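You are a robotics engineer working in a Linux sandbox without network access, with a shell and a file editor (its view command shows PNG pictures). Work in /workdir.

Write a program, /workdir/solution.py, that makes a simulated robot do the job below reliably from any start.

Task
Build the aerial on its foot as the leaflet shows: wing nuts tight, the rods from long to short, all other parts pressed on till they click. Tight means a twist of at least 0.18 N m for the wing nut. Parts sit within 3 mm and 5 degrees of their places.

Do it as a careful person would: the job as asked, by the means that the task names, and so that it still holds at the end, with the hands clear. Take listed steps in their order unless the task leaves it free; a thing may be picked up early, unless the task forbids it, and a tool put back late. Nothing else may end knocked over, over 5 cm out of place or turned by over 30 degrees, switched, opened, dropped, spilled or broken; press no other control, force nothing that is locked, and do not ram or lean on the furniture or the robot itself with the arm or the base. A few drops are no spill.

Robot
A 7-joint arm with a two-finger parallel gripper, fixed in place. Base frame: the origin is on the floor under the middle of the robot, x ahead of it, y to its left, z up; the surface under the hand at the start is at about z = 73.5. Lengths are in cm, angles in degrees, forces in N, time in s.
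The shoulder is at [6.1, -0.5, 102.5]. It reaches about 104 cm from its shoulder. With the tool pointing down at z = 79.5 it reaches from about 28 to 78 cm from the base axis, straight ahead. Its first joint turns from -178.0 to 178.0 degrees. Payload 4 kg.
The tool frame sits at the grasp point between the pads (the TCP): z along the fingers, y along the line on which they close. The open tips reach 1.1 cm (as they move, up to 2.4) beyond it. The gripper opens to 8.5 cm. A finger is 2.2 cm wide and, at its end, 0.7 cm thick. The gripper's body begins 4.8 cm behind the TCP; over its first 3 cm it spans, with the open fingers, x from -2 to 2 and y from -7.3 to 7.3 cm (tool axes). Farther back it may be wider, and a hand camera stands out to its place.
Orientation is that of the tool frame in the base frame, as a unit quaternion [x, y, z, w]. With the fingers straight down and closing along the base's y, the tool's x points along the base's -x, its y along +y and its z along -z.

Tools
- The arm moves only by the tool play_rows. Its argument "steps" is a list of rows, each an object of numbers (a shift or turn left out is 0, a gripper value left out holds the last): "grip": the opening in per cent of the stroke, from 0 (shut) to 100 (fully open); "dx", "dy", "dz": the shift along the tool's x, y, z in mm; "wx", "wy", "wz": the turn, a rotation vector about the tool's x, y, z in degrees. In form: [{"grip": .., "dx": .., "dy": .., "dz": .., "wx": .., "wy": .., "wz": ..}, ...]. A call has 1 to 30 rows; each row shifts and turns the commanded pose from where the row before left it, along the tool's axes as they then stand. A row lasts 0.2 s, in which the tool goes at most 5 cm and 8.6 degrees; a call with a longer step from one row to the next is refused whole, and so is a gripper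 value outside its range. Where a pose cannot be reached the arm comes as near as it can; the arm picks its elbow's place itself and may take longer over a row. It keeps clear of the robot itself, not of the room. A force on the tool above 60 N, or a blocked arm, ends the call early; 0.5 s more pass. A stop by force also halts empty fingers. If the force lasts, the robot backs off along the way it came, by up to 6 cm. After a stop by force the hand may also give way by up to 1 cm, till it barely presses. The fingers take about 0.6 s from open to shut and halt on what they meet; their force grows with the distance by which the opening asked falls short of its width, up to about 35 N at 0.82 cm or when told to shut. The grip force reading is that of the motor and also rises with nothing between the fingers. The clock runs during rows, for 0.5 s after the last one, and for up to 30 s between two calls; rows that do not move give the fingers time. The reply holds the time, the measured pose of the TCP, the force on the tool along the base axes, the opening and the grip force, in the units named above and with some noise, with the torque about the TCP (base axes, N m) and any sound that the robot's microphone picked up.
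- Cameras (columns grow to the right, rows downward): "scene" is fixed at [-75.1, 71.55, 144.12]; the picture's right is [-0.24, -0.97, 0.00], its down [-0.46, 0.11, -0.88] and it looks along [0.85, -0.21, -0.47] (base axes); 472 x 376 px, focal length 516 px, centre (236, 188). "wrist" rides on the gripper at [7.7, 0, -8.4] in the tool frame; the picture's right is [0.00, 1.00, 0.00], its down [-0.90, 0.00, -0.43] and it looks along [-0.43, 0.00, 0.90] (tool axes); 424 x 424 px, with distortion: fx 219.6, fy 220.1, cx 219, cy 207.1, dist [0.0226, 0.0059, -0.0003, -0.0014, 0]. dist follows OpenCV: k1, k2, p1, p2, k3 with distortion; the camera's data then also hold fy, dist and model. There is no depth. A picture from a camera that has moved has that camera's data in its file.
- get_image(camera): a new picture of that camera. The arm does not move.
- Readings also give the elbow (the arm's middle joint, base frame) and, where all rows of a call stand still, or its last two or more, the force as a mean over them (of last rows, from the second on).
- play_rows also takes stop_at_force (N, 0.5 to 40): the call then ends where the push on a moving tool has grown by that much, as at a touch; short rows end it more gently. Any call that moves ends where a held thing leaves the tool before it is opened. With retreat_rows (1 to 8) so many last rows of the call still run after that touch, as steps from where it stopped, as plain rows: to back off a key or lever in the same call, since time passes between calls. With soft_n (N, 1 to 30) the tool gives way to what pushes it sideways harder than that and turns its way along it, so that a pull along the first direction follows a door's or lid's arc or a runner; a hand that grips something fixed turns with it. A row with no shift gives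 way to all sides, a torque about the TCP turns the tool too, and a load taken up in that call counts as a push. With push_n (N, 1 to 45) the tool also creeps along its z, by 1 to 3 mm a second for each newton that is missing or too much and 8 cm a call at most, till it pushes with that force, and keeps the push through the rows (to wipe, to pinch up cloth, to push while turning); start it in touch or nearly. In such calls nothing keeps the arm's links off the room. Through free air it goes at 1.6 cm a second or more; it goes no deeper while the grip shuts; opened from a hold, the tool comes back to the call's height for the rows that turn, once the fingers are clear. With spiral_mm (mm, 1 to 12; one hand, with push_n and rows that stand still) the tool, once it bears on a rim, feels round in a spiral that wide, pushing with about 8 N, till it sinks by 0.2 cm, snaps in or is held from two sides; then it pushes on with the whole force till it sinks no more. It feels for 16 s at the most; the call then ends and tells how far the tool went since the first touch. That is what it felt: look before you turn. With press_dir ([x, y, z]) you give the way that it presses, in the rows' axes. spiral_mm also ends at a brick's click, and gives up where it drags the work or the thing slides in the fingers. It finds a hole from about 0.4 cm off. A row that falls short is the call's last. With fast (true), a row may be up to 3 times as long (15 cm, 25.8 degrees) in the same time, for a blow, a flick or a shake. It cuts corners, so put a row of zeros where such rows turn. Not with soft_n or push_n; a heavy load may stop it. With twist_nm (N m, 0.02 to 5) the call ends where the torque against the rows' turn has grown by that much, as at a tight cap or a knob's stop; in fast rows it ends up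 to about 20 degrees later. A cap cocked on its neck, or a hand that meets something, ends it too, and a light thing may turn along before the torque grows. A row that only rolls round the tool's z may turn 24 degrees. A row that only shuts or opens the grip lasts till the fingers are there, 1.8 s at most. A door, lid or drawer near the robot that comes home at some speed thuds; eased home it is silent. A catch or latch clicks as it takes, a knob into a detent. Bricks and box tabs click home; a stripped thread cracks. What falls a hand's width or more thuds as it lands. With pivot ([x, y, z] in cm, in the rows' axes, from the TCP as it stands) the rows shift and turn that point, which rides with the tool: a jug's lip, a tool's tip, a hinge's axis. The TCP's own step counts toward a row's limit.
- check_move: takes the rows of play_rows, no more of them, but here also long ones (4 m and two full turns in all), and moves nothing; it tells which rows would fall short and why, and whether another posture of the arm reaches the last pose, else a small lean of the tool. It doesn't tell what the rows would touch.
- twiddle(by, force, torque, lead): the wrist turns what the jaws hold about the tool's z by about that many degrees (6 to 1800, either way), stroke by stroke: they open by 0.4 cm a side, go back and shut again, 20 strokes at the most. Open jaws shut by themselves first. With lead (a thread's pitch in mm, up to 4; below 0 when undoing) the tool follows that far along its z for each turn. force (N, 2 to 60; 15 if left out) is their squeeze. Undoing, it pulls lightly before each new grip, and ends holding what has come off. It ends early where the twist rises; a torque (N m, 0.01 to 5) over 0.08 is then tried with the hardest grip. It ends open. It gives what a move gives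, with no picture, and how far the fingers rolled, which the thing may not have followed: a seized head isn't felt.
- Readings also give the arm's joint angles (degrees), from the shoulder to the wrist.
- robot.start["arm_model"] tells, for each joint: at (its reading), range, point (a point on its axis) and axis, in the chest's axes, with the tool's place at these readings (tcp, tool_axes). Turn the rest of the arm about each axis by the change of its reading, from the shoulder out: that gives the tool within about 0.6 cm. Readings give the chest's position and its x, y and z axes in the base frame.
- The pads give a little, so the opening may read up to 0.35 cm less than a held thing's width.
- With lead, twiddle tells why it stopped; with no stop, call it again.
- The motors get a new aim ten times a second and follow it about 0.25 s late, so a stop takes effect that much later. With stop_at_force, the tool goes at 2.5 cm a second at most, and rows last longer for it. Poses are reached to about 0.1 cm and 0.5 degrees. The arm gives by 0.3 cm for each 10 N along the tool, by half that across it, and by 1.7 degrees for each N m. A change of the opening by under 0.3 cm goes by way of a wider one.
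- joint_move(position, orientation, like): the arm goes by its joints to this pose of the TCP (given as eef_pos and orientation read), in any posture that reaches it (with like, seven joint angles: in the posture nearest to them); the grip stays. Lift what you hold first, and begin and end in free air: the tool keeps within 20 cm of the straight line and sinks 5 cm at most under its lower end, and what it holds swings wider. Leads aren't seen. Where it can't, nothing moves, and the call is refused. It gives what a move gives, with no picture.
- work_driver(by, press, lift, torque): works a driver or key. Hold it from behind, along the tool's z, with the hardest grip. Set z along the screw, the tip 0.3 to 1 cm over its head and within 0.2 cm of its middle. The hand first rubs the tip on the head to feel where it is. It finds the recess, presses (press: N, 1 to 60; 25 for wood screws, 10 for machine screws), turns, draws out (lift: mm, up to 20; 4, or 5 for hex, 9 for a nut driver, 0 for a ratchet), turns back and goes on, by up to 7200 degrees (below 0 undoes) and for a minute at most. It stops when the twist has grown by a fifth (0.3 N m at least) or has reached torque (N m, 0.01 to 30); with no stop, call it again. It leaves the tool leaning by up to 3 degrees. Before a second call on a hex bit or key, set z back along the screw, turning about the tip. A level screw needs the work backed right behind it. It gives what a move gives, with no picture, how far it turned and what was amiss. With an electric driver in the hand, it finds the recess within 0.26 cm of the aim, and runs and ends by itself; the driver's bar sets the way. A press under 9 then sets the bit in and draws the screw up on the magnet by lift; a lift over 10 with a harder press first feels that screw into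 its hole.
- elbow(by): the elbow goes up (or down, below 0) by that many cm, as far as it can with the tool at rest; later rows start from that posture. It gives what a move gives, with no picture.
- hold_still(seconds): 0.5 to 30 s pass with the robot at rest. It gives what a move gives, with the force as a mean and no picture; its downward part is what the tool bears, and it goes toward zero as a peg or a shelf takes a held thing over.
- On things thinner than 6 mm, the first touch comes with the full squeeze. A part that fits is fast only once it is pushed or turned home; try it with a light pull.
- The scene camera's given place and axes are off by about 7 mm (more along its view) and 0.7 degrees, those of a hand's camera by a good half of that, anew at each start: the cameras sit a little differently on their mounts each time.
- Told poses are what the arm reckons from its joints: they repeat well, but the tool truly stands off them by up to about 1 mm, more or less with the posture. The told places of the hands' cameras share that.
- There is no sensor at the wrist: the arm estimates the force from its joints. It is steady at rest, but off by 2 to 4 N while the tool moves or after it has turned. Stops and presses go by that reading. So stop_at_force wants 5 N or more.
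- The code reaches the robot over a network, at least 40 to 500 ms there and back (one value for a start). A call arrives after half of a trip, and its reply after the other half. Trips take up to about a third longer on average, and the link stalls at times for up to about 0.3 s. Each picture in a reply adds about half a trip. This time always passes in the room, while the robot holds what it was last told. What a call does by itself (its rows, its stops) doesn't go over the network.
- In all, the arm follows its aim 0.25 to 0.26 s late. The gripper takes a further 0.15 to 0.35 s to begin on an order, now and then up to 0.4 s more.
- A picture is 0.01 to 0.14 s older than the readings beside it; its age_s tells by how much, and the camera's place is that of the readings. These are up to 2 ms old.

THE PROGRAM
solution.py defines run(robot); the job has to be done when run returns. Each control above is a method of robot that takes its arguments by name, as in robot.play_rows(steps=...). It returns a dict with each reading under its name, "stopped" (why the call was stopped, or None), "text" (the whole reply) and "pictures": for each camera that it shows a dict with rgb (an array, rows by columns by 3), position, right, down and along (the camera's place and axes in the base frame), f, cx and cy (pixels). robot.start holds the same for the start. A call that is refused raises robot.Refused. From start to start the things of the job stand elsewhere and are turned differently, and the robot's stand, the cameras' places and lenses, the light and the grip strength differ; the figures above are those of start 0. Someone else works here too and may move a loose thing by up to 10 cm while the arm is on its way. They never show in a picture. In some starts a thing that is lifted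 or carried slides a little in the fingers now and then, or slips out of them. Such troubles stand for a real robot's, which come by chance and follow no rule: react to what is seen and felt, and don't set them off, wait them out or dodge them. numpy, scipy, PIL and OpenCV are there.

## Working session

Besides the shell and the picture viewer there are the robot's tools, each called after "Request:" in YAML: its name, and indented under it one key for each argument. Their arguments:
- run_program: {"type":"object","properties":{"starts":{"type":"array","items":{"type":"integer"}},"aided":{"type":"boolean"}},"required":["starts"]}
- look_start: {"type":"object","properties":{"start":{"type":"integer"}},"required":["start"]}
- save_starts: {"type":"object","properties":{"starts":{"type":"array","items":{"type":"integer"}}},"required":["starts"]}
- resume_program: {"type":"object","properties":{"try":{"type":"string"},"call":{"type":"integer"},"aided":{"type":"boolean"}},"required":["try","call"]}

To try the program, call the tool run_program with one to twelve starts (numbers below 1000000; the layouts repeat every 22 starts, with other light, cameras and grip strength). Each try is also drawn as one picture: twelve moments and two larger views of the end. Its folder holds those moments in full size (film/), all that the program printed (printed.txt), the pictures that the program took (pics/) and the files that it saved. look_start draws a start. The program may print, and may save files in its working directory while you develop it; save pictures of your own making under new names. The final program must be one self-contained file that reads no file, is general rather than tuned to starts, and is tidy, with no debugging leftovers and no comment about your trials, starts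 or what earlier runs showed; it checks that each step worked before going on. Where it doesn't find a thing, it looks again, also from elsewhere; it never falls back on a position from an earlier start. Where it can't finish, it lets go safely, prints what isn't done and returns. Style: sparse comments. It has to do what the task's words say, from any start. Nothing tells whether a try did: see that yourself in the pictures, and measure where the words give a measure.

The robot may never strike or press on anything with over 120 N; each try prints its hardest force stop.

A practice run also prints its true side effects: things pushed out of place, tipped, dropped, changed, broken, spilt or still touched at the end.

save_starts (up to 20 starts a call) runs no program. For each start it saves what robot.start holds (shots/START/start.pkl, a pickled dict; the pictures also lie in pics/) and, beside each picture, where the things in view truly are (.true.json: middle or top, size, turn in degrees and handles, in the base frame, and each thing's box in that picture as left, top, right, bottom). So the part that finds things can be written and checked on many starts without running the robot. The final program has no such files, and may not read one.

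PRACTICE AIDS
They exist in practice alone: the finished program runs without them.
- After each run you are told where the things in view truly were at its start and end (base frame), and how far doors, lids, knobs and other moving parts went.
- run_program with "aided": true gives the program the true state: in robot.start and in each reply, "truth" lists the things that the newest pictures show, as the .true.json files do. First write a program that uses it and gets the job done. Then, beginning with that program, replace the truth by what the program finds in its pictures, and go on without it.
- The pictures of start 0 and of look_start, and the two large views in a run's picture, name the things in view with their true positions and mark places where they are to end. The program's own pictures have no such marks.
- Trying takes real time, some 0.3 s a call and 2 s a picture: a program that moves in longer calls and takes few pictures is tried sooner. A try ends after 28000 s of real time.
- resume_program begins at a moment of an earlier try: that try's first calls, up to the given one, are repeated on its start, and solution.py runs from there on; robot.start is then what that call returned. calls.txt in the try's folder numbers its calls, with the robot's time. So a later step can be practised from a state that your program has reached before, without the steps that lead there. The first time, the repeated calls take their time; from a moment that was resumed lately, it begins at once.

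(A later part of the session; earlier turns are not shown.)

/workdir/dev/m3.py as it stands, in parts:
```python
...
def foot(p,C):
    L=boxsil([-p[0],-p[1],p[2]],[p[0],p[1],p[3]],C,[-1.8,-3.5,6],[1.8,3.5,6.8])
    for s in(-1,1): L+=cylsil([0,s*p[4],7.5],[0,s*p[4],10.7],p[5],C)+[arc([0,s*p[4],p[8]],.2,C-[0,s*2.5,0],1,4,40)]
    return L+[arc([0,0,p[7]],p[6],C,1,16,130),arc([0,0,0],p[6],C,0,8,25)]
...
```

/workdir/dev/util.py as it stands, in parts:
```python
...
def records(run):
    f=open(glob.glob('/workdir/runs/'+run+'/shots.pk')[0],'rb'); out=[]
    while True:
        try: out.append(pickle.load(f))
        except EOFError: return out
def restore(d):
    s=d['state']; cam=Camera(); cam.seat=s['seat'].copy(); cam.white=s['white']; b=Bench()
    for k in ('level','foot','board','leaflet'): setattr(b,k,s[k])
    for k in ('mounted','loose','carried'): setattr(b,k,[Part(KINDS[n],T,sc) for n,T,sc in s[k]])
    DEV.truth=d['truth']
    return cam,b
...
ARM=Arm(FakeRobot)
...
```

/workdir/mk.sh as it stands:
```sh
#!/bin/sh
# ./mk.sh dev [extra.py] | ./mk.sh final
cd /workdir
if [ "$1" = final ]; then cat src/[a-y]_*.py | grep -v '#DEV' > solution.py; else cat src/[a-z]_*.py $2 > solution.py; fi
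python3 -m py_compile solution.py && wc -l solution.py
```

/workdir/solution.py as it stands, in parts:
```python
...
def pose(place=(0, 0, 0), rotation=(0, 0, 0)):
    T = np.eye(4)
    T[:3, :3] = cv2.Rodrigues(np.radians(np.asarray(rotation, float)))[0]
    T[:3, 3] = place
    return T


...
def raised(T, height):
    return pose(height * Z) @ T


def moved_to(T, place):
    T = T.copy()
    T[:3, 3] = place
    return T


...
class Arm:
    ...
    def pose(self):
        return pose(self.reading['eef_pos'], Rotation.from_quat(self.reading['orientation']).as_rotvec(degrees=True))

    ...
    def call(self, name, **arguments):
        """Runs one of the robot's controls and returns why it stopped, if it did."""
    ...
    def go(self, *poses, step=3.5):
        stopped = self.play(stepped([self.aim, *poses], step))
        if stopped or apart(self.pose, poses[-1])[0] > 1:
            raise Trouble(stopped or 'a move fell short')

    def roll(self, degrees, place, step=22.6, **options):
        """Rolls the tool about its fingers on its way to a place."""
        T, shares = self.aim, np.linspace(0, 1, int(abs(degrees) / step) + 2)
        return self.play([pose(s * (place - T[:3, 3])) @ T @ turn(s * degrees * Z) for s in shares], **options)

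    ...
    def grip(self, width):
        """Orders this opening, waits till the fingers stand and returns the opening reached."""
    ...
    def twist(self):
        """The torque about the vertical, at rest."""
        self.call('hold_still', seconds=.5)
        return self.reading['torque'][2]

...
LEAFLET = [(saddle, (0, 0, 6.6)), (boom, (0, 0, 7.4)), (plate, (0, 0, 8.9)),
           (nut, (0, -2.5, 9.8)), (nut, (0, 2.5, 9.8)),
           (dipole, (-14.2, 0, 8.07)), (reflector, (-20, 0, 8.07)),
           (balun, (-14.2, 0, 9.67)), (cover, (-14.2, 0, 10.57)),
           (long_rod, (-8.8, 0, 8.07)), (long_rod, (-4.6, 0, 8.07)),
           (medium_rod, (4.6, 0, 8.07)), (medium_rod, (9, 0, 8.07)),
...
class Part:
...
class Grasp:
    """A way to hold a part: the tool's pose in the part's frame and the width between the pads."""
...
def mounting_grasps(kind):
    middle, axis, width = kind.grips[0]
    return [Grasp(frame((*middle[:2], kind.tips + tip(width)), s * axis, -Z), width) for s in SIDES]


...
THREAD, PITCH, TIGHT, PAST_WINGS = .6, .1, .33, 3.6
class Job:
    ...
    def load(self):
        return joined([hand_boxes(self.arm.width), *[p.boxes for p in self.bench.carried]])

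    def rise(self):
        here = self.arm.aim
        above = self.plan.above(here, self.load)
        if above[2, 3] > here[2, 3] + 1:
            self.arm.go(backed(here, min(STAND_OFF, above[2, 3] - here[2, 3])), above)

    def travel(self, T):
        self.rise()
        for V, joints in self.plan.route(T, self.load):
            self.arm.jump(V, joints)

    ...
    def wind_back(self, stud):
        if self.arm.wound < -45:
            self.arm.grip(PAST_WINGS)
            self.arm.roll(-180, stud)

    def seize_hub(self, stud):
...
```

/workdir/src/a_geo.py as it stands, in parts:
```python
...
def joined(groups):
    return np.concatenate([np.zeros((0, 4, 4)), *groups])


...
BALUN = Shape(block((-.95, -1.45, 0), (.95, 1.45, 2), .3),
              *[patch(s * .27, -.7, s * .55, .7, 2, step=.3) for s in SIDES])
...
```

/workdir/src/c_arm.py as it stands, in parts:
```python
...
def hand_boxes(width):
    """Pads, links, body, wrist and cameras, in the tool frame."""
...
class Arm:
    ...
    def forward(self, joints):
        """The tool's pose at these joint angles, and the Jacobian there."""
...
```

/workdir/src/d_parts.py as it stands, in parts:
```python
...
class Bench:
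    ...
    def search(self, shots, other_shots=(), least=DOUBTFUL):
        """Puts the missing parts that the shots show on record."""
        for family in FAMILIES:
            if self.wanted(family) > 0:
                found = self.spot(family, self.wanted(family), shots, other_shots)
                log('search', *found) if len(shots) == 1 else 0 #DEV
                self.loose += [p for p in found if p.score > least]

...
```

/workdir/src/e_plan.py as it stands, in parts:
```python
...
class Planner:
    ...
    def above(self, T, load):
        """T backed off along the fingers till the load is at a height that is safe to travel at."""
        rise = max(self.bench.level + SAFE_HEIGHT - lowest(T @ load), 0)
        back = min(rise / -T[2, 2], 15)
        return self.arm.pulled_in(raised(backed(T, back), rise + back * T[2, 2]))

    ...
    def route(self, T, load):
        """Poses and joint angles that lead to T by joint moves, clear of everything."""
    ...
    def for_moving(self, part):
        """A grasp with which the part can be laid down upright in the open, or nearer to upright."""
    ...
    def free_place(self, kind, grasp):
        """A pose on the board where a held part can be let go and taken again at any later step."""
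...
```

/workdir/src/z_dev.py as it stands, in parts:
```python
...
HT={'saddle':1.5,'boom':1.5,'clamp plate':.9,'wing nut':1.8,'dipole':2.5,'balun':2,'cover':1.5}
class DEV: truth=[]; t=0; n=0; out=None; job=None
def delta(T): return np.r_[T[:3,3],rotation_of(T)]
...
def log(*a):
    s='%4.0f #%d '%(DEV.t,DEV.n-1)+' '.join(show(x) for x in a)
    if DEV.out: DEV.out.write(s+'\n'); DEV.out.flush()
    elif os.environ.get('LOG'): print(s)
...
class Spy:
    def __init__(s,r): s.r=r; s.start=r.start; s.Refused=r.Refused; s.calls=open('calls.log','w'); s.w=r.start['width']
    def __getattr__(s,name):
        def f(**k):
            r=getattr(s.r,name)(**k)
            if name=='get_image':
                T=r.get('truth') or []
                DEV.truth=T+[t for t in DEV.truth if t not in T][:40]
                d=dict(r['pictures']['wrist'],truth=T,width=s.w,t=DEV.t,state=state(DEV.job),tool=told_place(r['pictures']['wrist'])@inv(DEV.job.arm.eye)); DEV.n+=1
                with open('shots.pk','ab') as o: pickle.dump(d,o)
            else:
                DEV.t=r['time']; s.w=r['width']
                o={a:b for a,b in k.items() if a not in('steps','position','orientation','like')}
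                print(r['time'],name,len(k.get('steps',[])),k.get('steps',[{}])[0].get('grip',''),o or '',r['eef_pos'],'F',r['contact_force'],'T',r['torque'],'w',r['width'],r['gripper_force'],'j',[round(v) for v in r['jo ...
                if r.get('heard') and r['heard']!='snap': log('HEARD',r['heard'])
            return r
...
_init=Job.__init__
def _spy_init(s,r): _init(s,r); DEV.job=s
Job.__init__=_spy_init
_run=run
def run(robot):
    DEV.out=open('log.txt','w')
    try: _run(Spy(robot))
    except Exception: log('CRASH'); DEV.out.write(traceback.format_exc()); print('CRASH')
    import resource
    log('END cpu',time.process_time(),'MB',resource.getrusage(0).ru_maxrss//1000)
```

```bash
cd /workdir && python3 - <<'E'
import re
for run,a,b in (('018_start1',618,850),('018_start0',625,790),('018_start17',530,640)):
    out=[]
    for l in open(f'runs/{run}/calls.log'):
        t=float(l.split()[0])
        if a<t<b:
            T=eval(re.search(r'T (\[.*?\])',l).group(1)); w=float(re.search(r' w (\S+)',l).group(1)); p=l.split()
            k='h' if p[1]=='hold_still' else ('shut' if p[3]=='0.0' else 'open' if p[2]=='1' and p[3][0]!='[' else 'roll')
            out.append(('\n' if k=='shut' else '')+f'{k} {T[2]:+.2f}')
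    print(run,' '.join(out))
E
grep -h "twiddle" runs/01[0-3]_start0/calls.txt | cut -c1-200 | tail -22; grep -h -i "^tw\|twist" runs/01[0-3]_start0/printed.txt | cut -c1-260 | tail -22
```

```text
018_start1 roll +0.11 
shut +0.09 roll -0.07 h -0.07 open -0.06 h -0.05 
shut -0.03 roll +0.09 h +0.07 open -0.03 h -0.04 
shut -0.09 roll -0.08 h -0.10 open -0.17 h -0.16 
shut -0.20 roll -0.05 h -0.06 open -0.07 h -0.06 
shut +0.00 roll +0.18 h +0.20 open +0.19 h +0.13 open +0.13 roll +0.01 
shut -0.09 roll -0.05 h -0.09 open -0.06 h -0.06 
shut -0.04 roll +0.04 h +0.03 open +0.07 h +0.07 
shut +0.07 roll -0.08 h -0.09 open -0.17 h -0.18 
shut -0.10 roll -0.09 h -0.11 open -0.12 h -0.10 
shut -0.04 roll -0.03 h -0.04 open +0.09 h +0.11 open +0.09 roll +0.01 
shut -0.01 roll +0.02 h +0.00 open +0.01 h +0.01 
shut +0.02 roll -0.08 h -0.07 open -0.11 h -0.09 
shut -0.06 roll +0.00 h +0.00 open -0.06 h -0.04 
shut -0.01 roll +0.04 h +0.04 open -0.07 h -0.09 open -0.06 roll +0.08 
shut +0.06 roll +0.13 h +0.13 open +0.02 h +0.00 
shut -0.02 roll +0.01 h -0.03 open -0.06 h -0.06 
shut -0.02 roll +0.00 h +0.00 open +0.01 h +0.00 
shut +0.00 roll +0.08 h +0.03 open +0.03 h +0.03 
shut -0.03 roll -0.05 h -0.08 open -0.15 h -0.16 
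shut -0.21 roll +0.04 h +0.03 open +0.08 h +0.07 open +0.05 roll +0.11 
shut +0.13 roll +0.13 h +0.02 open -0.09 h -0.10 
shut -0.02 roll +0.22 h +0.15 open +0.00 h +0.00 
shut +0.21 roll +0.59 h +0.51 open +0.06 h +0.07 roll -0.01 roll +0.18 roll +0.10 roll -0.29 roll -0.11 open -0.09 roll +0.02 roll +0.00 
shut +0.38 roll +0.72 h +0.65 open -0.02 h +0.00 roll +0.13
018_start0 open -0.02 roll +0.13 roll -0.34 
shut -0.19 roll -0.16 h -0.15 open -0.16 h -0.15 
shut -0.12 roll -0.30 h -0.33 open -0.19 h -0.16 
shut -0.16 roll +0.08 h +0.00 open -0.18 h -0.22 
shut +0.07 roll +0.33 h +0.09 open -0.27 h -0.28 roll -0.23 roll -0.34 open -0.32 roll -0.16 roll -0.04 
shut -0.09 open -0.04 roll +0.10 
shut +0.05 roll +0.19 h +0.13 open +0.15 h +0.13 
shut +0.18 roll +0.01 h +0.01 open +0.12 h +0.16 
shut +0.18 roll +0.23 h +0.16 open +0.17 h +0.12 
shut +0.16 roll +0.02 h -0.03 open -0.09 h -0.08 open -0.09 roll +0.16 
shut +0.10 roll +0.22 h +0.11 open +0.01 h -0.04 
shut +0.01 roll +0.23 h +0.09 open -0.02 h -0.04 
shut +0.04 roll +0.10 h -0.01 open -0.10 h -0.09 
shut -0.08 roll +0.24 h +0.10 open +0.04 h -0.01 
shut +0.06 roll +0.38 h +0.23 open +0.08 h +0.09 
shut +0.32 roll +0.37 h +0.30 open +0.11 h +0.14 open +0.14 roll +0.09 
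shut +0.07 roll +0.31 h +0.10 open -0.01 h -0.09 
shut +0.02 roll +0.47 h +0.18 open -0.07 h -0.07 
shut +0.09 roll +0.27 h +0.14 open -0.02 h +0.02 
shut +0.16 roll +0.50 h +0.21 open -0.01 h +0.00 
shut +0.26 roll +0.49 h +0.33 open +0.03 h +0.04 
shut +0.19 roll +0.65 h +0.45 open -0.05 h +0.02 roll -0.01 roll +0.12
018_start17 roll +0.24 open +0.28 roll +0.17 roll -0.22 
shut -0.03 roll +0.09 h -0.01 open -0.10 h -0.15 
shut -0.07 roll +0.40 h +0.16 open -0.03 h -0.03 
shut +0.13 roll +0.41 h +0.23 open -0.12 h -0.13 roll -0.17 roll -0.01 open -0.02 roll +0.13 roll -0.20 
shut -0.29 open -0.24 roll -0.27 
shut -0.31 roll +0.06 h +0.04 open -0.07 h -0.09 
shut -0.15 roll -0.07 h -0.15 open -0.18 h -0.20 
shut -0.23 roll +0.00 h -0.24 open -0.28 h -0.29 
shut -0.31 roll -0.19 h -0.32 open -0.38 h -0.37 open -0.33 roll -0.26 
shut -0.11 roll -0.11 h -0.14 open -0.14 h -0.16 
shut -0.17 roll +0.13 h -0.13 open -0.08 h -0.03 
shut -0.01 roll -0.04 h -0.16 open -0.35 h -0.32 
shut -0.14 roll +0.01 h -0.01 open -0.23 h -0.22 
shut -0.03 roll +0.17 h +0.21 open -0.02 h +0.00 
shut +0.18 roll +0.71 h +0.83 open -0.03 h -0.05 roll -0.12 roll -0.18 open -0.19
112 173.8 s twiddle
148 277.1 s twiddle
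112 173.8 s twiddle
114 234.0 s twiddle
132 328.2 s twiddle
134 399.9 s twiddle
112 173.8 s twiddle
114 234.0 s twiddle
132 328.2 s twiddle
134 399.9 s twiddle
136 429.8 s twiddle
142 500.0 s twiddle
144 533.6 s twiddle
150 543.1 s twiddle
156 551.6 s twiddle
112 173.8 s twiddle
114 234.0 s twiddle
132 328.2 s twiddle
134 399.9 s twiddle
tw 135.8 277.1 [43.37, 35.32, 86.93] F [-1.4, 0.5, 0.9] T [-0.32, -0.03, 0.0] w 4.28 0.0  ['mean force: [-1.41, 0.4, 0.75]', 'fingers rolled: 540.0', 'strokes: 4']
tw 25.5 234.0 [43.43, 35.35, 87.55] F [-0.2, -2.5, -2.0] T [0.44, -0.09, 0.1] w 4.4 0.1  ['mean force: [0.23, -2.57, -1.87]', 'fingers rolled: 830.0', 'strokes: 6']
tw 25.3 328.2 [46.89, 38.88, 87.41] F [-0.1, -1.0, -2.2] T [-0.03, -0.33, -0.03] w 4.4 0.1  ['mean force: [0.39, -0.97, -2.33]', 'fingers rolled: 1010.0', 'strokes: 6']
tw 35.0 399.9 [46.95, 38.95, 87.06] F [-1.4, -0.7, -0.5] T [-0.14, -0.23, 0.14] w 4.4 0.0  ['mean force: [-1.58, -0.28, -0.65]', 'fingers rolled: 890.0', 'strokes: 6']
tw 134.7 429.8 [46.92, 38.93, 86.99] F [-1.4, -1.2, -0.4] T [0.04, -0.29, 0.2] w 4.4 0.2  ['mean force: [-1.51, -0.98, -0.77]', 'fingers rolled: 260.0', 'strokes: 3']
tw 27.2 500.0 [43.45, 35.38, 87.28] F [-1.0, -0.8, -1.8] T [0.06, -0.29, -0.11] w 4.4 0.1  ['mean force: [-1.0, -0.94, -1.58]', 'fingers rolled: 900.0', 'strokes: 6']
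tw -152.8 533.6 [43.39, 35.34, 87.03] F [-0.5, 0.3, 1.6] T [-0.19, 0.11, -0.41] w 1.4 34.7 the grip shut on nothing ['mean force: [-0.64, 0.26, 1.64]', 'fingers rolled: 180.0', 'strokes: 2']
tw -72.9 543.1 [46.67, 38.79, 87.77] F [-1.9, -0.7, 2.7] T [0.16, -0.24, 0.18] w 0.0 27.5 the jaws are shut, and hold nothing ['mean force: [-1.91, -0.75, 2.78]', 'fingers rolled: 0.0', 'strokes: 0']
tw -32.9 551.6 [43.37, 35.29, 87.14] F [-0.4, -0.7, 1.2] T [0.09, -0.08, 0.0] w 0.0 28.0 the jaws are shut, and hold nothing ['mean force: [-0.33, -0.5, 1.12]', 'fingers rolled: 0.0', 'strokes: 0']
```

```bash
cd /workdir && cat ex/x1.py; ls runs/018_start17 | head -20; sed -n 1,6p runs/018_start17/calls.txt; python3 - <<'E'
exec(open('dev/util.py').read())
R=records('018_start17')
print(len(R), R[60].keys())
for t in R[60]['truth']:
    if t['name'] in('wing nut','clamp plate'): print(t)
E
```

```text
def run(robot):
    DEV.out=open('log.txt','w'); j=Job(Spy(robot)); a=j.arm
    T=pointing_down((42,34,90),225); j.travel(T)
    def e(): return show(np.r_[10*delta(inv(T)@a.pose)[:3],delta(inv(T)@a.pose)[3:]])
    def rep(tag,steps,n,**k):
        o=[]
        for i in range(n):
            a.call('play_rows',steps=steps if not callable(steps) else steps(i),**k); o.append(show(10*delta(inv(T)@a.pose)[:3]))
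        log(tag,*o,e())
    log('start',e())
    for i in range(3): a.call('hold_still',seconds=1); log('hold',e())
    rep('zero',[{}],6)
    rep('tiny',[dict(dx=.01)],8)
    for i in range(2): a.call('hold_still',seconds=1); log('hold',e())
    rep('+-.5',lambda i:[dict(dx=.5*(-1)**i)],8)
    rep('+-.5 tail',lambda i:[dict(dx=.5*(-1)**i),{},{},{}],8)
    rep('z10',lambda i:[dict(dz=(-1.)**i)]*10,8)
    rep('z10 guard',lambda i:[dict(dz=(-1.)**i)]*10,8,stop_at_force=6)
    rep('+-.5 guard',lambda i:[dict(dx=.5*(-1)**i)],8,stop_at_force=6)
    rep('z40',lambda i:[dict(dz=-40*(-1.)**i)],8)
    for i in range(2): a.call('hold_still',seconds=1); log('hold',e())
    rep('grip',lambda i:[dict(grip=50.)],4)
calls.log
calls.txt
film
film.png
log.txt
pics
printed.txt
shots.pk
solution.py
1 1.2 s play_rows
2 8.7 s joint_move
3 8.7 s get_image
4 11.3 s joint_move
5 11.4 s get_image
6 15.3 s joint_move
116 dict_keys(['position', 'right', 'down', 'along', 'f', 'cx', 'cy', 'fy', 'dist', 'model', 'age_s', 'rgb', 'truth', 'width', 't', 'state', 'tool'])
{'name': 'clamp plate', 'centre': [48.8, 2.9, 83.9], 'size': [2.2, 7.0, 0.9], 'yaw': 86.0, 'tilt': 0, 'foot_top_z': [83.5, 84.4]}
{'name': 'wing nut', 'centre': [51.3, 2.8, 85.3], 'size': [3.0, 1.5, 1.8], 'yaw': 56.0, 'tilt': 0, 'foot_top_z': [84.4, 86.2]}
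{'name': 'wing nut', 'centre': [46.3, 3.1, 85.3], 'size': [3.0, 1.5, 1.8], 'yaw': -25.0, 'tilt': 0, 'foot_top_z': [84.4, 86.2]}
```

```bash
cd /workdir && f(){ awk -v a=$2 -v b=$3 '$1>a && $1<b' runs/$1/calls.log | sed 's/play_rows//; s/stopped in row/S/; s/the held thing left the tool; the commanded pose is/LEFT/; s/, /,/g' | cut -c1-150; }; f 018_start17 519 553; echo; f 018_start17 620 634; echo; f 018_start1 836 845; grep -n MOUNTED runs/018_start17/log.txt | head -5; grep -n "get_image" runs/018_start17/calls.txt | sed -n '45,53p'
```

```text
520.0  8   [51.3,2.9,86.87] F [1.2,0.7,1.3] T [-0.09,0.12,0.01] w 3.64 0.1 j [-30,44,-55,99,41,60,54]   
521.0  1 29.41176470588235  [51.28,2.89,86.89] F [1.9,0.4,1.4] T [-0.19,0.27,-0.12] w 2.96 12.1 j [-29,43,-54,99,41,60,54]   
523.1  8  {'twist_nm': 0.7} [51.2,3.09,86.92] F [2.0,-1.9,-1.5] T [0.33,0.34,-0.09] w 2.52 0.0 j [20,32,24,101,-16,51,1]  S 6: LEFT  
524.2  1 42.35294117647059  [51.23,3.02,86.94] F [2.0,-1.9,-1.2] T [0.24,0.35,-0.13] w 3.64 0.0 j [19,32,24,101,-16,51,1]   
525.4  3   [51.23,3.0,91.48] F [0.9,-1.0,-0.3] T [0.17,0.27,0.1] w 3.64 0.0 j [20,28,25,97,-14,58,-1]   
530.5 joint_move 0   [51.35,2.88,91.43] F [-1.0,-0.3,0.3] T [0.0,-0.17,0.24] w 3.64 0.1 j [2,27,-2,96,1,56,86]   
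531.4  1 42.35294117647059  [51.35,2.89,91.42] F [-1.1,-0.4,0.4] T [0.04,-0.18,0.28] w 3.64 0.0 j [2,27,-2,96,1,56,85]   
532.2  1   [51.27,3.01,89.74] F [0.0,-0.5,0.5] T [0.1,-0.12,0.17] w 3.64 0.0 j [2,29,-2,98,1,53,85]   
534.6  9  {'stop_at_force': 7.0} [51.31,2.99,87.19] F [0.2,-1.2,-0.3] T [0.23,0.26,-0.22] w 3.64 0.1 j [2,31,-2,100,2,49,85]   
535.9  1 0.0  [51.3,2.99,87.21] F [0.0,-0.4,0.1] T [0.15,0.35,-0.03] w 1.28 40.0 j [2,31,-2,100,2,49,85]   
537.3  4   [51.31,2.99,87.2] F [-0.5,-1.0,-0.8] T [0.04,0.11,0.09] w 1.28 40.3 j [5,31,2,100,-1,50,70]   
538.4 hold_still 0  {'seconds': 0.5} [51.3,2.99,87.2] F [-0.4,-1.5,-1.1] T [0.25,0.19,-0.01] w 1.28 40.0 j [5,31,2,100,-1,49,70]   
539.5  1 28.235294117647058  [51.3,3.0,87.21] F [-0.1,-1.7,-1.1] T [0.33,0.17,-0.1] w 2.36 0.1 j [5,31,2,100,-1,49,70]   
540.6 hold_still 0  {'seconds': 0.5} [51.3,2.99,87.2] F [-0.3,-1.7,-1.4] T [0.35,0.13,-0.15] w 2.36 0.0 j [5,31,2,100,-1,49,70]   
541.8  1 0.0  [51.3,3.0,87.2] F [0.1,-1.6,-1.5] T [0.28,0.17,-0.07] w 1.28 40.4 j [5,31,2,100,-1,49,70]   
543.1  4   [51.31,2.99,87.2] F [0.8,-2.5,-1.4] T [0.33,0.31,0.4] w 1.28 39.7 j [9,31,8,100,-5,50,56]   
544.2 hold_still 0  {'seconds': 0.5} [51.31,2.99,87.2] F [0.7,-2.0,-2.1] T [0.49,0.36,0.16] w 1.28 39.3 j [9,31,8,100,-6,50,56]   
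545.4  1 28.235294117647058  [51.31,2.99,87.2] F [0.5,-1.3,-1.1] T [0.34,0.34,-0.03] w 2.36 0.0 j [9,31,8,100,-6,50,56]   
546.5 hold_still 0  {'seconds': 0.5} [51.31,2.99,87.2] F [0.4,-1.3,-0.8] T [0.33,0.35,-0.03] w 2.36 0.1 j [9,31,8,100,-6,50,56]   
547.6  1 0.0  [51.31,2.99,87.2] F [-0.5,-1.8,-1.1] T [0.34,0.18,0.13] w 1.28 40.1 j [9,31,8,100,-6,50,56]   
549.0  4   [51.32,3.0,87.2] F [3.4,1.7,1.7] T [-0.24,0.83,0.41] w 1.28 39.7 j [12,31,13,100,-8,50,41]   
550.0 hold_still 0  {'seconds': 0.5} [51.32,3.0,87.2] F [4.0,1.3,1.3] T [-0.15,0.82,0.23] w 1.28 39.3 j [12,31,13,100,-8,50,40]   
551.4  1 28.235294117647058  [51.31,2.98,87.2] F [3.0,-0.6,1.4] T [0.15,0.75,-0.12] w 2.4 0.1 j [12,31,13,100,-9,50,41]   
552.5 hold_still 0  {'seconds': 0.5} [51.32,2.99,87.2] F [3.0,-0.6,1.5] T [0.15,0.78,-0.13] w 2.4 0.1 j [12,31,13,100,-9,50,41]   

620.6 hold_still 0  {'seconds': 0.5} [46.32,3.03,87.21] F [3.3,-0.2,2.0] T [-0.01,0.63,-0.22] w 2.4 0.1 j [-27,34,-46,108,31,51,-48]   
621.8  1 0.0  [46.32,3.03,87.21] F [3.2,-0.3,2.7] T [0.06,0.58,-0.03] w 1.28 39.6 j [-27,34,-46,108,31,51,-48]   
623.2  4   [46.31,3.02,87.21] F [2.2,2.2,0.4] T [-0.47,0.52,0.17] w 1.28 40.1 j [-24,32,-40,108,27,50,-62]   
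624.2 hold_still 0  {'seconds': 0.5} [46.31,3.02,87.2] F [2.8,2.8,0.6] T [-0.64,0.5,0.21] w 1.28 39.8 j [-24,32,-40,108,27,50,-62]   
625.8  1 28.235294117647058  [46.31,3.02,87.21] F [3.3,2.7,0.5] T [-0.6,0.46,-0.02] w 2.4 0.0 j [-24,32,-40,108,27,50,-62]   
626.9 hold_still 0  {'seconds': 0.5} [46.31,3.02,87.21] F [3.3,3.1,0.6] T [-0.65,0.42,0.0] w 2.4 0.1 j [-24,32,-40,108,27,50,-62]   
628.0  1 0.0  [46.31,3.03,87.2] F [2.9,1.7,0.3] T [-0.54,0.46,0.18] w 1.28 39.3 j [-24,32,-40,108,27,50,-62]   
629.4  4   [46.32,3.09,87.2] F [2.0,1.2,-0.4] T [-0.02,0.51,0.71] w 1.36 39.5 j [-21,31,-36,108,24,49,-76]   
630.5 hold_still 0  {'seconds': 0.5} [46.31,3.09,87.2] F [3.0,1.4,0.7] T [0.1,0.89,0.83] w 1.36 40.0 j [-21,31,-36,108,24,49,-76]   
631.6  1 28.235294117647058  [46.26,2.99,87.19] F [2.5,0.3,-1.5] T [-0.15,0.57,-0.03] w 2.45 0.0 j [-21,31,-36,108,24,48,-77]   
632.7 hold_still 0  {'seconds': 0.5} [46.27,3.0,87.2] F [2.8,0.2,-1.6] T [-0.15,0.58,-0.05] w 2.45 0.0 j [-21,31,-36,108,24,48,-77]   
633.9  3   [46.35,3.02,91.51] F [1.3,0.8,0.1] T [-0.15,0.55,-0.12] w 2.45 0.1 j [-24,27,-39,105,20,56,-74]   

837.1  9  {'stop_at_force': 7.0} [41.26,31.05,87.18] F [-0.3,0.3,-0.3] T [0.1,-0.11,0.0] w 3.61 0.1 j [40,33,-2,96,1,51,93]   
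838.8  1 0.0  [41.5,31.0,87.25] F [3.8,0.7,0.1] T [-0.11,0.11,0.38] w 1.56 31.9 j [40,33,-2,96,2,51,94]   
840.4  4   [41.46,30.89,87.22] F [2.9,-2.0,-1.1] T [-0.26,0.17,0.72] w 1.73 31.9 j [44,33,4,96,-2,52,79]   
841.6 hold_still 0  {'seconds': 0.5} [41.46,30.89,87.22] F [2.3,-2.6,-1.6] T [-0.22,0.1,0.65] w 1.68 32.1 j [44,33,4,96,-2,52,79]   
843.0  1 28.235294117647058  [41.31,31.04,87.2] F [-0.3,-1.7,-1.0] T [0.21,-0.09,-0.02] w 2.44 0.1 j [44,32,4,97,-3,51,78]   
844.2 hold_still 0  {'seconds': 0.5} [41.31,31.04,87.2] F [-0.6,-2.2,-1.1] T [0.28,-0.1,0.0] w 2.44 0.1 j [44,32,4,97,-3,51,78]   
24: 127 #25 MOUNTED <saddle 1.00 (48.7,3.0) t0 e-0.07,0.06,0.10 y0>
51: 249 #42 MOUNTED <boom 1.00 (48.8,4.0) t0 e0.00,-0.00,0.10 y-0>
61: 278 #47 MOUNTED <clamp  1.00 (48.8,2.9) t0 e0.03,0.00,0.10 y-0>
73: 399 #51 MOUNTED <wing n 1.00 (46.3,2.9) t0 e-0.06,-0.01,-1.55 y0 T2>
84: 524 #55 MOUNTED <wing n 1.00 (51.4,2.9) t0 e0.06,0.11,-1.55 y1 T1>
163:163 254.7 s get_image
169:169 264.8 s get_image
172:172 267.4 s get_image
180:180 278.6 s get_image
182:182 283.9 s get_image
185:185 287.6 s get_image
191:191 296.7 s get_image
194:194 299.4 s get_image
247:247 401.9 s get_image
```

```bash
cd /workdir && ls shots | tr '\n' ' ' && cat > dev/resume.py <<'E'
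# resume.py RUN SHOT [extra.py]: builds a solution.py that goes on from that shot's state; prints the call number
import sys,base64,subprocess
exec(open('/workdir/dev/util.py').read())
run_,n=sys.argv[1],int(sys.argv[2])
d=records(run_)[n]
p='/workdir/runs/%s/start.pk'%run_
st=pickle.load(open(p if os.path.exists(p) else '/workdir/shots/%s/start.pkl'%run_.split('start')[1],'rb'))
st=dict(st,pictures={'wrist':{k:v for k,v in st['pictures']['wrist'].items() if k!='rgb'}})
blob=base64.b64encode(pickle.dumps((st,d['state']))).decode()
open('/workdir/ex/_r.py','w').write('import base64\nDEV.resume=pickle.loads(base64.b64decode(%r))\n'%blob+(open(sys.argv[3]).read() if len(sys.argv)>3 else ''))
subprocess.run(['/workdir/mk.sh','dev','ex/_r.py'])
c=[l for l in open('/workdir/runs/%s/calls.txt'%run_) if 'get_image' in l][n]
print('call',int(c.split()[0])-1,c,[m[0] for m in d['state']['mounted']],d['state']['carried'])
E
python3 - <<'E'
s=open('/workdir/src/z_dev.py').read()
s=s.replace("class DEV: truth=[]; t=0;","class DEV: resume=None; now=[]; truth=[]; t=0;")
s=s.replace("s.r=r; s.start=r.start; s.Refused=r.Refused;","s.r=r; s.start=DEV.resume[0] if DEV.resume else r.start; pickle.dump(dict(s.start),open('start.pk','wb')); s.Refused=r.Refused;")
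s=s.replace("DEV.t=r['time']; s.w=r['width']","DEV.t=r['time']; s.w=r['width']; DEV.now=r.get('truth') or []")
s=s.replace("def _spy_init(s,r): _init(s,r); DEV.job=s","""def _spy_init(s,r):
    _init(s,r); DEV.job=s
    if DEV.resume:
        st=DEV.resume[1]; b=s.bench; s.arm.reading=r.r.start; s.arm.aim=s.arm.pose
        s.arm.camera.seat,s.arm.camera.white=st['seat'],st['white']
        for k in ('level','foot','board','leaflet'): setattr(b,k,st[k])
        for k in ('mounted','loose','carried'): setattr(b,k,[Part({k.name:k for k,_ in LEAFLET}[n],T,sc) for n,T,sc in st[k]])
        if len(b.mounted)>5: s.tight=[p for p in b.mounted if p.kind is nut]
        s.grasp=st['hold'] and Grasp(*st['hold']); s.get_bearings=s.survey=lambda:None""")
open('/workdir/src/z_dev.py','w').write(s)
E
cat > ex/x2.py <<'E'
def nuts():
    return ' '.join('%s y%.0f t%s z%s'%(t['name'][0],t['yaw'],t['tilt'],t['centre'][2]) for t in sorted(DEV.now,key=lambda t:t['centre'][0]) if t['name'] in('wing nut','clamp plate') and t['centre'][2]>80)
def rd(self,stud,degrees):
    arm=self.arm; turned=0; SLOT=1.5
    def at(): return stud+max(THREAD-PITCH*turned/360,0)*Z
    def rep(tag): log(tag,int(turned),'wd%.0f'%arm.wound,'w',arm.width,arm.reading['gripper_force'],'T',arm.reading['torque'][2],nuts())
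    arm.grip(2.5); turned=arm.wound; arm.roll(arm.wound,at()); rep('first')
    arm.grip(PAST_WINGS); arm.roll(-90,at())
    while turned<1800:
        self.wind_back(at()); arm.grip(SLOT); turned+=180; arm.roll(180,at(),twist_nm=.7); rep('run')
    second=any(p.kind is nut for p in self.bench.mounted)
    self.turned=getattr(self,'turned',[])+[[stud,turned]]
    if second:
        for k,limit in ((1,2200),(0,9999),(1,9999),(0,9999),(1,9999)):
            arm.grip(PAST_WINGS); self.rise(); stud,turned=self.turned[k]
            hold = max(mounting_grasps(nut), key=lambda g: -(self.bench.mounted[-1].pose @ g.hold)[0, 0]).hold
            T=moved_to(self.bench.foot@self.bench.mounted[-1].pose@hold,stud)
            self.travel(raised(T,4.4)); arm.go(T,step=.5); self.seize_hub(stud); rep('SEIZE%d'%k)
            for i in range(60):
                self.wind_back(at())
                if arm.width>2.3 and arm.reading['gripper_force']<3 or i==0: arm.grip(SLOT); 
                by=10 if arm.width>1.6 else 20; turned+=by; arm.roll(by,at(),step=7); rep('step')
                if arm.width>1.85:
                    a=arm.twist(); rep('hold'); arm.grip(3); b=arm.twist(); rep('open %.2f'%(a-b))
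                    if a-b>.45: break
                if turned>limit: break
            self.turned[k][1]=turned
        arm.grip(PAST_WINGS); arm.call('hold_still',seconds=20); rep('later')
        raise SystemError
    arm.grip(PAST_WINGS)
Job.run_down=rd
E
python3 dev/resume.py 018_start17 48 ex/x2.py
```

```text
0 1 10 11 12 13 14 15 16 17 18 19 2 20 21 22 23 3 4 44 45 5 6 7 8 9 1709 solution.py
call 181 182 283.9 s get_image
 ['saddle', 'boom', 'clamp plate'] []
```

Request:
resume_program:
  try: "018_start17"
  call: 181
  aided: true

```text
start 17: the program ran to its end; ended at 778 s after 272 calls; force stops 0; side effects: ae director2 on the floor; picture: runs/019_start17/film.png
truly, at the start (base frame, cm): aerial foot middle [48.7, 3.0, 80.0], turned -90.0 degrees; boom saddle middle [46.2, 16.5, 75.3], turned -90.0 degrees; aerial boom middle [34.7, 3.1, 75.3], turned -90.0 degrees; clamp plate middle [56.0, -10.7, 75.0], turned -6.0 degrees; wing nut middle [61.0, -11.4, 75.5], turned 124.0 degrees; wing nut middle [37.2, -30.0, 75.5], turned -51.0 degrees; reflector rod middle [53.8, 45.8, 75.7], turned -65.0 degrees; dipole loop middle [52.0, 35.8, 75.8], turned -94.0 degrees; balun block middle [30.8, 14.7, 75.6], turned -76.0 degrees; dipole cover middle [60.6, 28.0, 75.3], turned 4.0 degrees; long director rod middle [45.7, -34.2, 75.7], turned -90.0 degrees; long director rod middle [51.7, -23.4, 75.7], turned -90.0 degrees; medium director rod middle [45.7, -19.8, 75.7], turned -90.0 degrees; medium director rod middle [51.7, -30.6, 75.7], turned -90.0 degrees; short director rod middle [51.7, -37.8, 75.7], turned -90.0 degrees; short director rod middle [52.4, -46.6, 74.6], turned 53.0 degrees
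truly, at the end (base frame, cm): aerial foot middle [48.7, 3.0, 80.0], turned -90.0 degrees; boom saddle middle [48.9, -5.8, 75.3], turned -93.0 degrees; aerial boom middle [48.8, 4.0, 81.9], turned -90.0 degrees; clamp plate middle [48.9, 2.9, 85.9], turned 90.0 degrees; wing nut middle [61.0, -11.4, 75.5], turned 124.0 degrees; wing nut middle [35.0, -21.8, 75.5], turned -45.0 degrees; dipole loop middle [52.0, 35.8, 75.8], turned -94.0 degrees; balun block middle [30.8, 14.7, 75.6], turned -76.0 degrees; dipole cover middle [31.2, 35.0, 75.3], turned 0.0 degrees; long director rod middle [45.7, -34.2, 75.7], turned -90.0 degrees; long director rod middle [60.0, -23.9, 75.7], turned -135.0 degrees; medium director rod middle [51.7, -30.6, 75.7], turned -90.0 degrees; short director rod middle [51.7, -37.8, 75.7], turned -90.0 degrees; short director rod middle [52.4, -46.6, 74.6], turned 53.0 degrees; beige work board middle [45.2, 3.0, 74.0], turned -90.0 degrees
Trouble: the foot does not stay put.
Trouble: the foot does not stay put.
Trouble: the foot does not stay put.
Trouble: the foot does not stay put.
Trouble: the foot does not stay put.
Trouble: the foot does not stay put.
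Trouble: the foot does not stay put.
Trouble: the foot does not stay put.
Not mounted: wing nut, wing nut, dipole, reflector, balun, cover, long rod, long rod, medium rod, medium rod, short rod, short rod
Wing nuts tight: 0 of 2
```

```bash
cd /workdir && grep -n "TROUBLE\|laid\|bearings" runs/018_start17/log.txt | cut -c1-190 | head -40; sort runs/018_start17/printed.txt | uniq -c | cut -c1-400; grep -n "TROUBLE" runs/018_start0/log.txt | cut -c1-150; sort runs/018_start0/printed.txt | uniq -c | cut -c1-300; python3 - <<'E'
import json,glob,numpy as np
for n in range(22):
    T={t['name']:t for f in glob.glob(f'/workdir/shots/{n}/pics/*.true.json') for t in (lambda j:j if isinstance(j,list) else j.get('things'))(json.load(open(f)))}
    f=T['aerial foot']; a=np.radians(f['yaw']); R=np.array([[np.cos(a),np.sin(a)],[-np.sin(a),np.cos(a)]])
    print(n,f['centre'][:2],f['yaw'],[(k[:9],(R@(np.array(t['centre'][:2])-f['centre'][:2])).round(1).tolist(),t['yaw']-f['yaw']) for k,t in T.items() if 'board' in k or 'leaf' in k])
E
```

```text
10:  54 #8 bearings <foot 1.00 (48.8,3.0) t0 e0.06,-0.04,0.10 y0> [.01 .25 .26 .27 -.04 .14] [179 153 115] [86 47]
11:  60 #9 TROUBLE the arm finds no free way
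12:  62 #10 TROUBLE a move was refused (it found no way there; nothing moved)
13:  65 #11 TROUBLE the arm finds no free way
14:  67 #12 TROUBLE the arm finds no free way
28: 150 #28 laid <cover 1.00 (31.2,35.0) t0 e0.02,-0.04,-14.51 y0>
33: 175 #31 laid <medium 1.00 (25.6,-29.3) t0 e0.03,0.01,-14.46 y0 T1>
37: 200 #34 laid <long r 1.00 (60.1,-24.0) t0 e8.37,-0.59,0.06 y-45>
41: 222 #37 laid <clamp  1.00 (41.2,-21.7) t0 e0.03,-0.02,-14.40 y1>
186: 835 #95 TROUBLE the arm finds no free way
191: 849 #99 TROUBLE the arm finds no free way
200: 872 #107 TROUBLE no medium rod is in sight
203: 883 #109 TROUBLE the arm finds no free way
207: 891 #112 TROUBLE the arm finds no free way
209: 894 #113 TROUBLE a move was refused (it found no way there; nothing moved)
211: 896 #114 TROUBLE the arm finds no free way
213: 898 #115 TROUBLE the arm finds no free way
      1 Not mounted: medium rod, short rod, short rod
      2 Trouble: a move was refused (it found no way there; nothing moved).
      1 Trouble: no medium rod is in sight.
      9 Trouble: the arm finds no free way.
      1 Wing nuts tight: 2 of 2
65: 327 #48 TROUBLE the wing nut has slid in the fingers
136: 852 #71 TROUBLE a move was refused (it found no way there; nothing moved)
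137: 854 #71 TROUBLE a move was refused (it found no way there; nothing moved)
138: 855 #71 TROUBLE a move was refused (it found no way there; nothing moved)
139: 856 #71 TROUBLE a move was refused (it found no way there; nothing moved)
140: 857 #71 TROUBLE a move was refused (it found no way there; nothing moved)
141: 858 #71 TROUBLE a move was refused (it found no way there; nothing moved)
142: 860 #71 TROUBLE a move was refused (it found no way there; nothing moved)
143: 861 #71 TROUBLE a move was refused (it found no way there; nothing moved)
      1 Not mounted: balun, cover, long rod, long rod, medium rod, medium rod, short rod, short rod
      1 The hand could not be freed: a move was refused (it found no way there; nothing moved).
      8 Trouble: a move was refused (it found no way there; nothing moved).
      1 Trouble: the wing nut has slid in the fingers.
      1 Wing nuts tight: 2 of 2
0 [45.2, 37.1] -45.0 []
1 [42.9, 33.0] -45.0 [('beige wor', [-0.0, -3.5], 0.0)]
2 [46.5, 29.5] -45.0 []
3 [53.5, 29.5] -45.0 []
4 [57.1, 26.0] -45.0 []
5 [50.0, 33.0] -45.0 []
6 [42.9, 40.1] -45.0 []
7 [57.1, 33.0] -45.0 []
8 [51.9, 37.2] -44.0 []
9 [46.4, 36.6] -45.0 [('beige wor', [0.1, -3.5], 0.0)]
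10 [46.4, 36.6] -45.0 []
11 [53.5, 36.6] -45.0 []
12 [53.5, 22.4] -45.0 []
13 [50.0, 33.0] -45.0 []
14 [50.0, 33.0] -45.0 []
15 [53.5, 29.5] -45.0 []
16 [53.5, 29.5] -45.0 []
17 [48.7, 3.0] -90.0 []
18 [48.7, 3.0] -90.0 []
19 [32.3, 43.6] -45.0 []
20 [39.0, 35.9] -44.0 []
21 [50.0, 26.0] -45.0 []
```

```bash
cd /workdir && sed -n 128,136p runs/018_start0/log.txt | cut -c1-200; awk '$1>835 && $1<856' runs/018_start0/calls.log | sed 's/play_rows//; s/, /,/g' | cut -c1-150; cat > dev/r1.py <<'E'
exec(open('/workdir/dev/util.py').read())
import re
def setarm(q,w):
    T=ARM.forward(np.array(q,float))[0]
    ARM.reading=dict(ARM.reading,**{'joint angles':list(q),'eef_pos':T[:3,3],'orientation':Rotation.from_matrix(T[:3,:3]).as_quat(),'width':w}); ARM.aim=ARM.pose
d=records('018_start0')[-1]; cam,b=restore(d); P=Planner(ARM,b)
l=open('/workdir/runs/018_start0/calls.log').readlines()[-1]; q=eval(re.search(r' j (\[.*?\])',l).group(1)); setarm(q,2)
p=[p for p in b.loose if p.kind is balun][0]; g=P.for_moving(p); b.loose.remove(p)
T=P.free_place(balun,g)@g.hold; load=joined([hand_boxes(2),inv(g.hold)@BALUN.solids])
for V,j in P.route(P.above(T,load),load): print(V[:3,3],V[:3,2],V[:3,0],j.round())
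for s in np.linspace(0,1,6): print(ARM.forward(np.array(q)+(j-q)*s)[0][:3,3].round())
E
python3 dev/r1.py; awk '$1>52 && $1<70' runs/018_start17/calls.log | sed 's/play_rows//; s/, /,/g' | cut -c1-150
```

```text
 832 #68 held 0.65 0.64 [.06 -.04 -.01 .00 -.00 .02] [-.02 -.04 .11 .00 -.20 .02]
 832 #68 seat 0.84 [-.00 .03 .00 .00 -.00 .09]
 837 #68 down 0.02 [1.3, 1.0, 2.5] snap
 840 #69 sits reflector 0.71 0.96 [-.00 .01 -.00 .00 -.00 .09]
 840 #69 MOUNTED <reflec 1.00 (31.0,51.2) t0 e-0.01,-0.01,-0.03 y-0>
 842 #70 confirm <balun 1.00 (14.0,47.8) t0 e0.06,-0.05,-0.00 y0> <balun 0.85 (13.9,47.9) t180 e0.05,-0.01,-0.00 y-1>
 846 #71 confirm <balun 0.85 (13.9,47.9) t180 e0.05,-0.01,-0.00 y-1> <balun 0.86 (13.9,47.9) t180 e0.05,-0.02,0.00 y-0>
 846 #71 take <balun 0.86 (13.9,47.9) t180 e0.05,-0.02,0.00 y-0> move 1.90 4.30 20.00 [74 54 -3.30 67 -3.10 78 -16]
 852 #71 TROUBLE a move was refused (it found no way there; nothing moved)
837.4  16  {'stop_at_force': 6.0} [30.98,51.23,86.12] F [1.3,1.0,2.5] T [0.0,-0.04,-0.16] w 1.81 34.6 j [64,45,-1,74,0,61,-19] snap stopped in row 16:
838.6  1 31.88235294117647  [30.94,51.1,86.14] F [0.7,0.6,0.6] T [0.15,0.09,-0.1] w 2.67 0.0 j [64,44,-1,75,0,60,-19]   
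839.8  3   [30.92,51.11,91.51] F [0.5,-1.5,0.1] T [0.49,-0.25,-0.07] w 2.67 0.0 j [63,41,-1,71,0,68,-19]   
841.9 joint_move 0   [20.84,43.82,91.42] F [-1.5,-1.5,0.8] T [0.33,-0.38,-0.01] w 2.67 0.0 j [70,28,-1,95,1,56,-12]   
843.7  1 50.588235294117645  [20.88,43.84,91.39] F [-1.4,-2.0,1.2] T [0.39,-0.32,0.05] w 4.28 0.0 j [70,28,-1,95,1,56,-12]   
845.7  6   [15.22,50.0,82.3] F [0.8,0.4,-0.7] T [0.13,-0.13,-0.15] w 4.28 0.1 j [74,54,-3,67,-3,78,-16]   
847.0  1   [14.8,49.28,80.08] F [-0.5,-0.2,0.4] T [-0.09,-0.25,-0.13] w 4.28 0.1 j [75,54,-3,70,-3,75,-16]   
849.0  7  {'stop_at_force': 7.5} [14.33,48.51,77.55] F [0.5,1.0,-1.1] T [0.0,-0.07,0.17] w 4.28 0.1 j [75,56,-4,73,-3,71,-16]   
850.7  1 0.0  [14.33,48.49,77.54] F [1.2,1.1,-1.1] T [-0.03,0.18,0.16] w 1.96 35.1 j [75,56,-4,73,-3,71,-16]   
852.3  5   [16.93,52.92,92.04] F [2.6,-0.3,-1.3] T [0.31,0.44,-0.15] w 1.96 34.8 j [74,53,-4,50,-3,97,-17]   
853.5  1 0.0  [16.92,52.92,91.99] F [2.8,0.1,-0.8] T [0.29,0.39,-0.18] w 1.96 35.2 j [74,53,-4,50,-3,97,-17]   
854.8  1 0.0  [16.92,52.92,91.99] F [2.9,-0.1,-0.6] T [0.33,0.39,-0.22] w 1.96 34.8 j [74,53,-4,50,-3,97,-17]   
[ 8.302 51.45  91.264] [ 0.814  0.47  -0.342] [0.296 0.171 0.94 ] [ 122.   48.    0.  109.   80.   72. -156.]
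[16. 53. 92.]
[16. 48. 88.]
[17. 46. 88.]
[17. 46. 89.]
[15. 49. 91.]
[ 8. 51. 91.]
53.5  5   [48.68,-2.23,91.57] F [0.4,-0.4,-1.7] T [-0.01,0.05,0.01] w 0.0 30.6 j [-2,24,2,102,-1,54,-86]   
55.1  1 100.0  [48.7,-2.25,91.54] F [0.1,-0.3,-1.5] T [-0.06,0.03,0.09] w 8.52 0.0 j [-2,24,2,102,-1,54,-86]   
60.2 joint_move 0   [28.01,-31.58,94.46] F [1.6,-0.8,-2.1] T [0.15,0.03,-0.29] w 8.52 0.0 j [-53,8,3,121,-1,36,1]   
61.3  1 100.0  [28.05,-31.56,94.43] F [1.2,-0.8,-2.7] T [0.09,0.0,-0.31] w 8.52 0.1 j [-53,8,3,121,-1,36,1]   
62.4 joint_move 0   [30.18,-35.42,94.39] F [0.3,0.6,-0.9] T [-0.15,0.07,-0.16] w 8.52 0.0 j [-53,14,3,114,-2,38,3]   
63.4  1 100.0  [30.18,-35.39,94.43] F [-0.2,-0.3,-0.4] T [0.06,0.01,-0.13] w 8.52 0.0 j [-53,14,3,114,-2,38,3]   
64.7 joint_move 0   [26.2,-28.32,94.49] F [0.9,0.2,-0.7] T [0.19,-0.05,-0.24] w 8.52 0.0 j [-52,3,3,126,-1,35,1]   
65.8  1 100.0  [26.2,-28.34,94.39] F [0.8,1.2,-0.2] T [0.04,0.0,-0.35] w 8.52 0.0 j [-52,4,3,126,-1,35,1]   
66.9 joint_move 0   [27.36,-30.36,94.42] F [0.3,-0.3,-1.0] T [0.03,0.09,0.05] w 8.52 0.1 j [-52,6,4,123,-1,36,2]   
68.0  1 100.0  [27.35,-30.35,94.43] F [0.9,-0.2,-1.9] T [0.05,0.17,0.01] w 8.52 0.0 j [-52,6,4,123,-1,35,2]   
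69.2 joint_move 0   [30.44,-35.8,94.38] F [1.0,0.5,-0.5] T [0.0,0.04,0.05] w 8.52 0.1 j [-56,14,0,113,0,38,1]   
```

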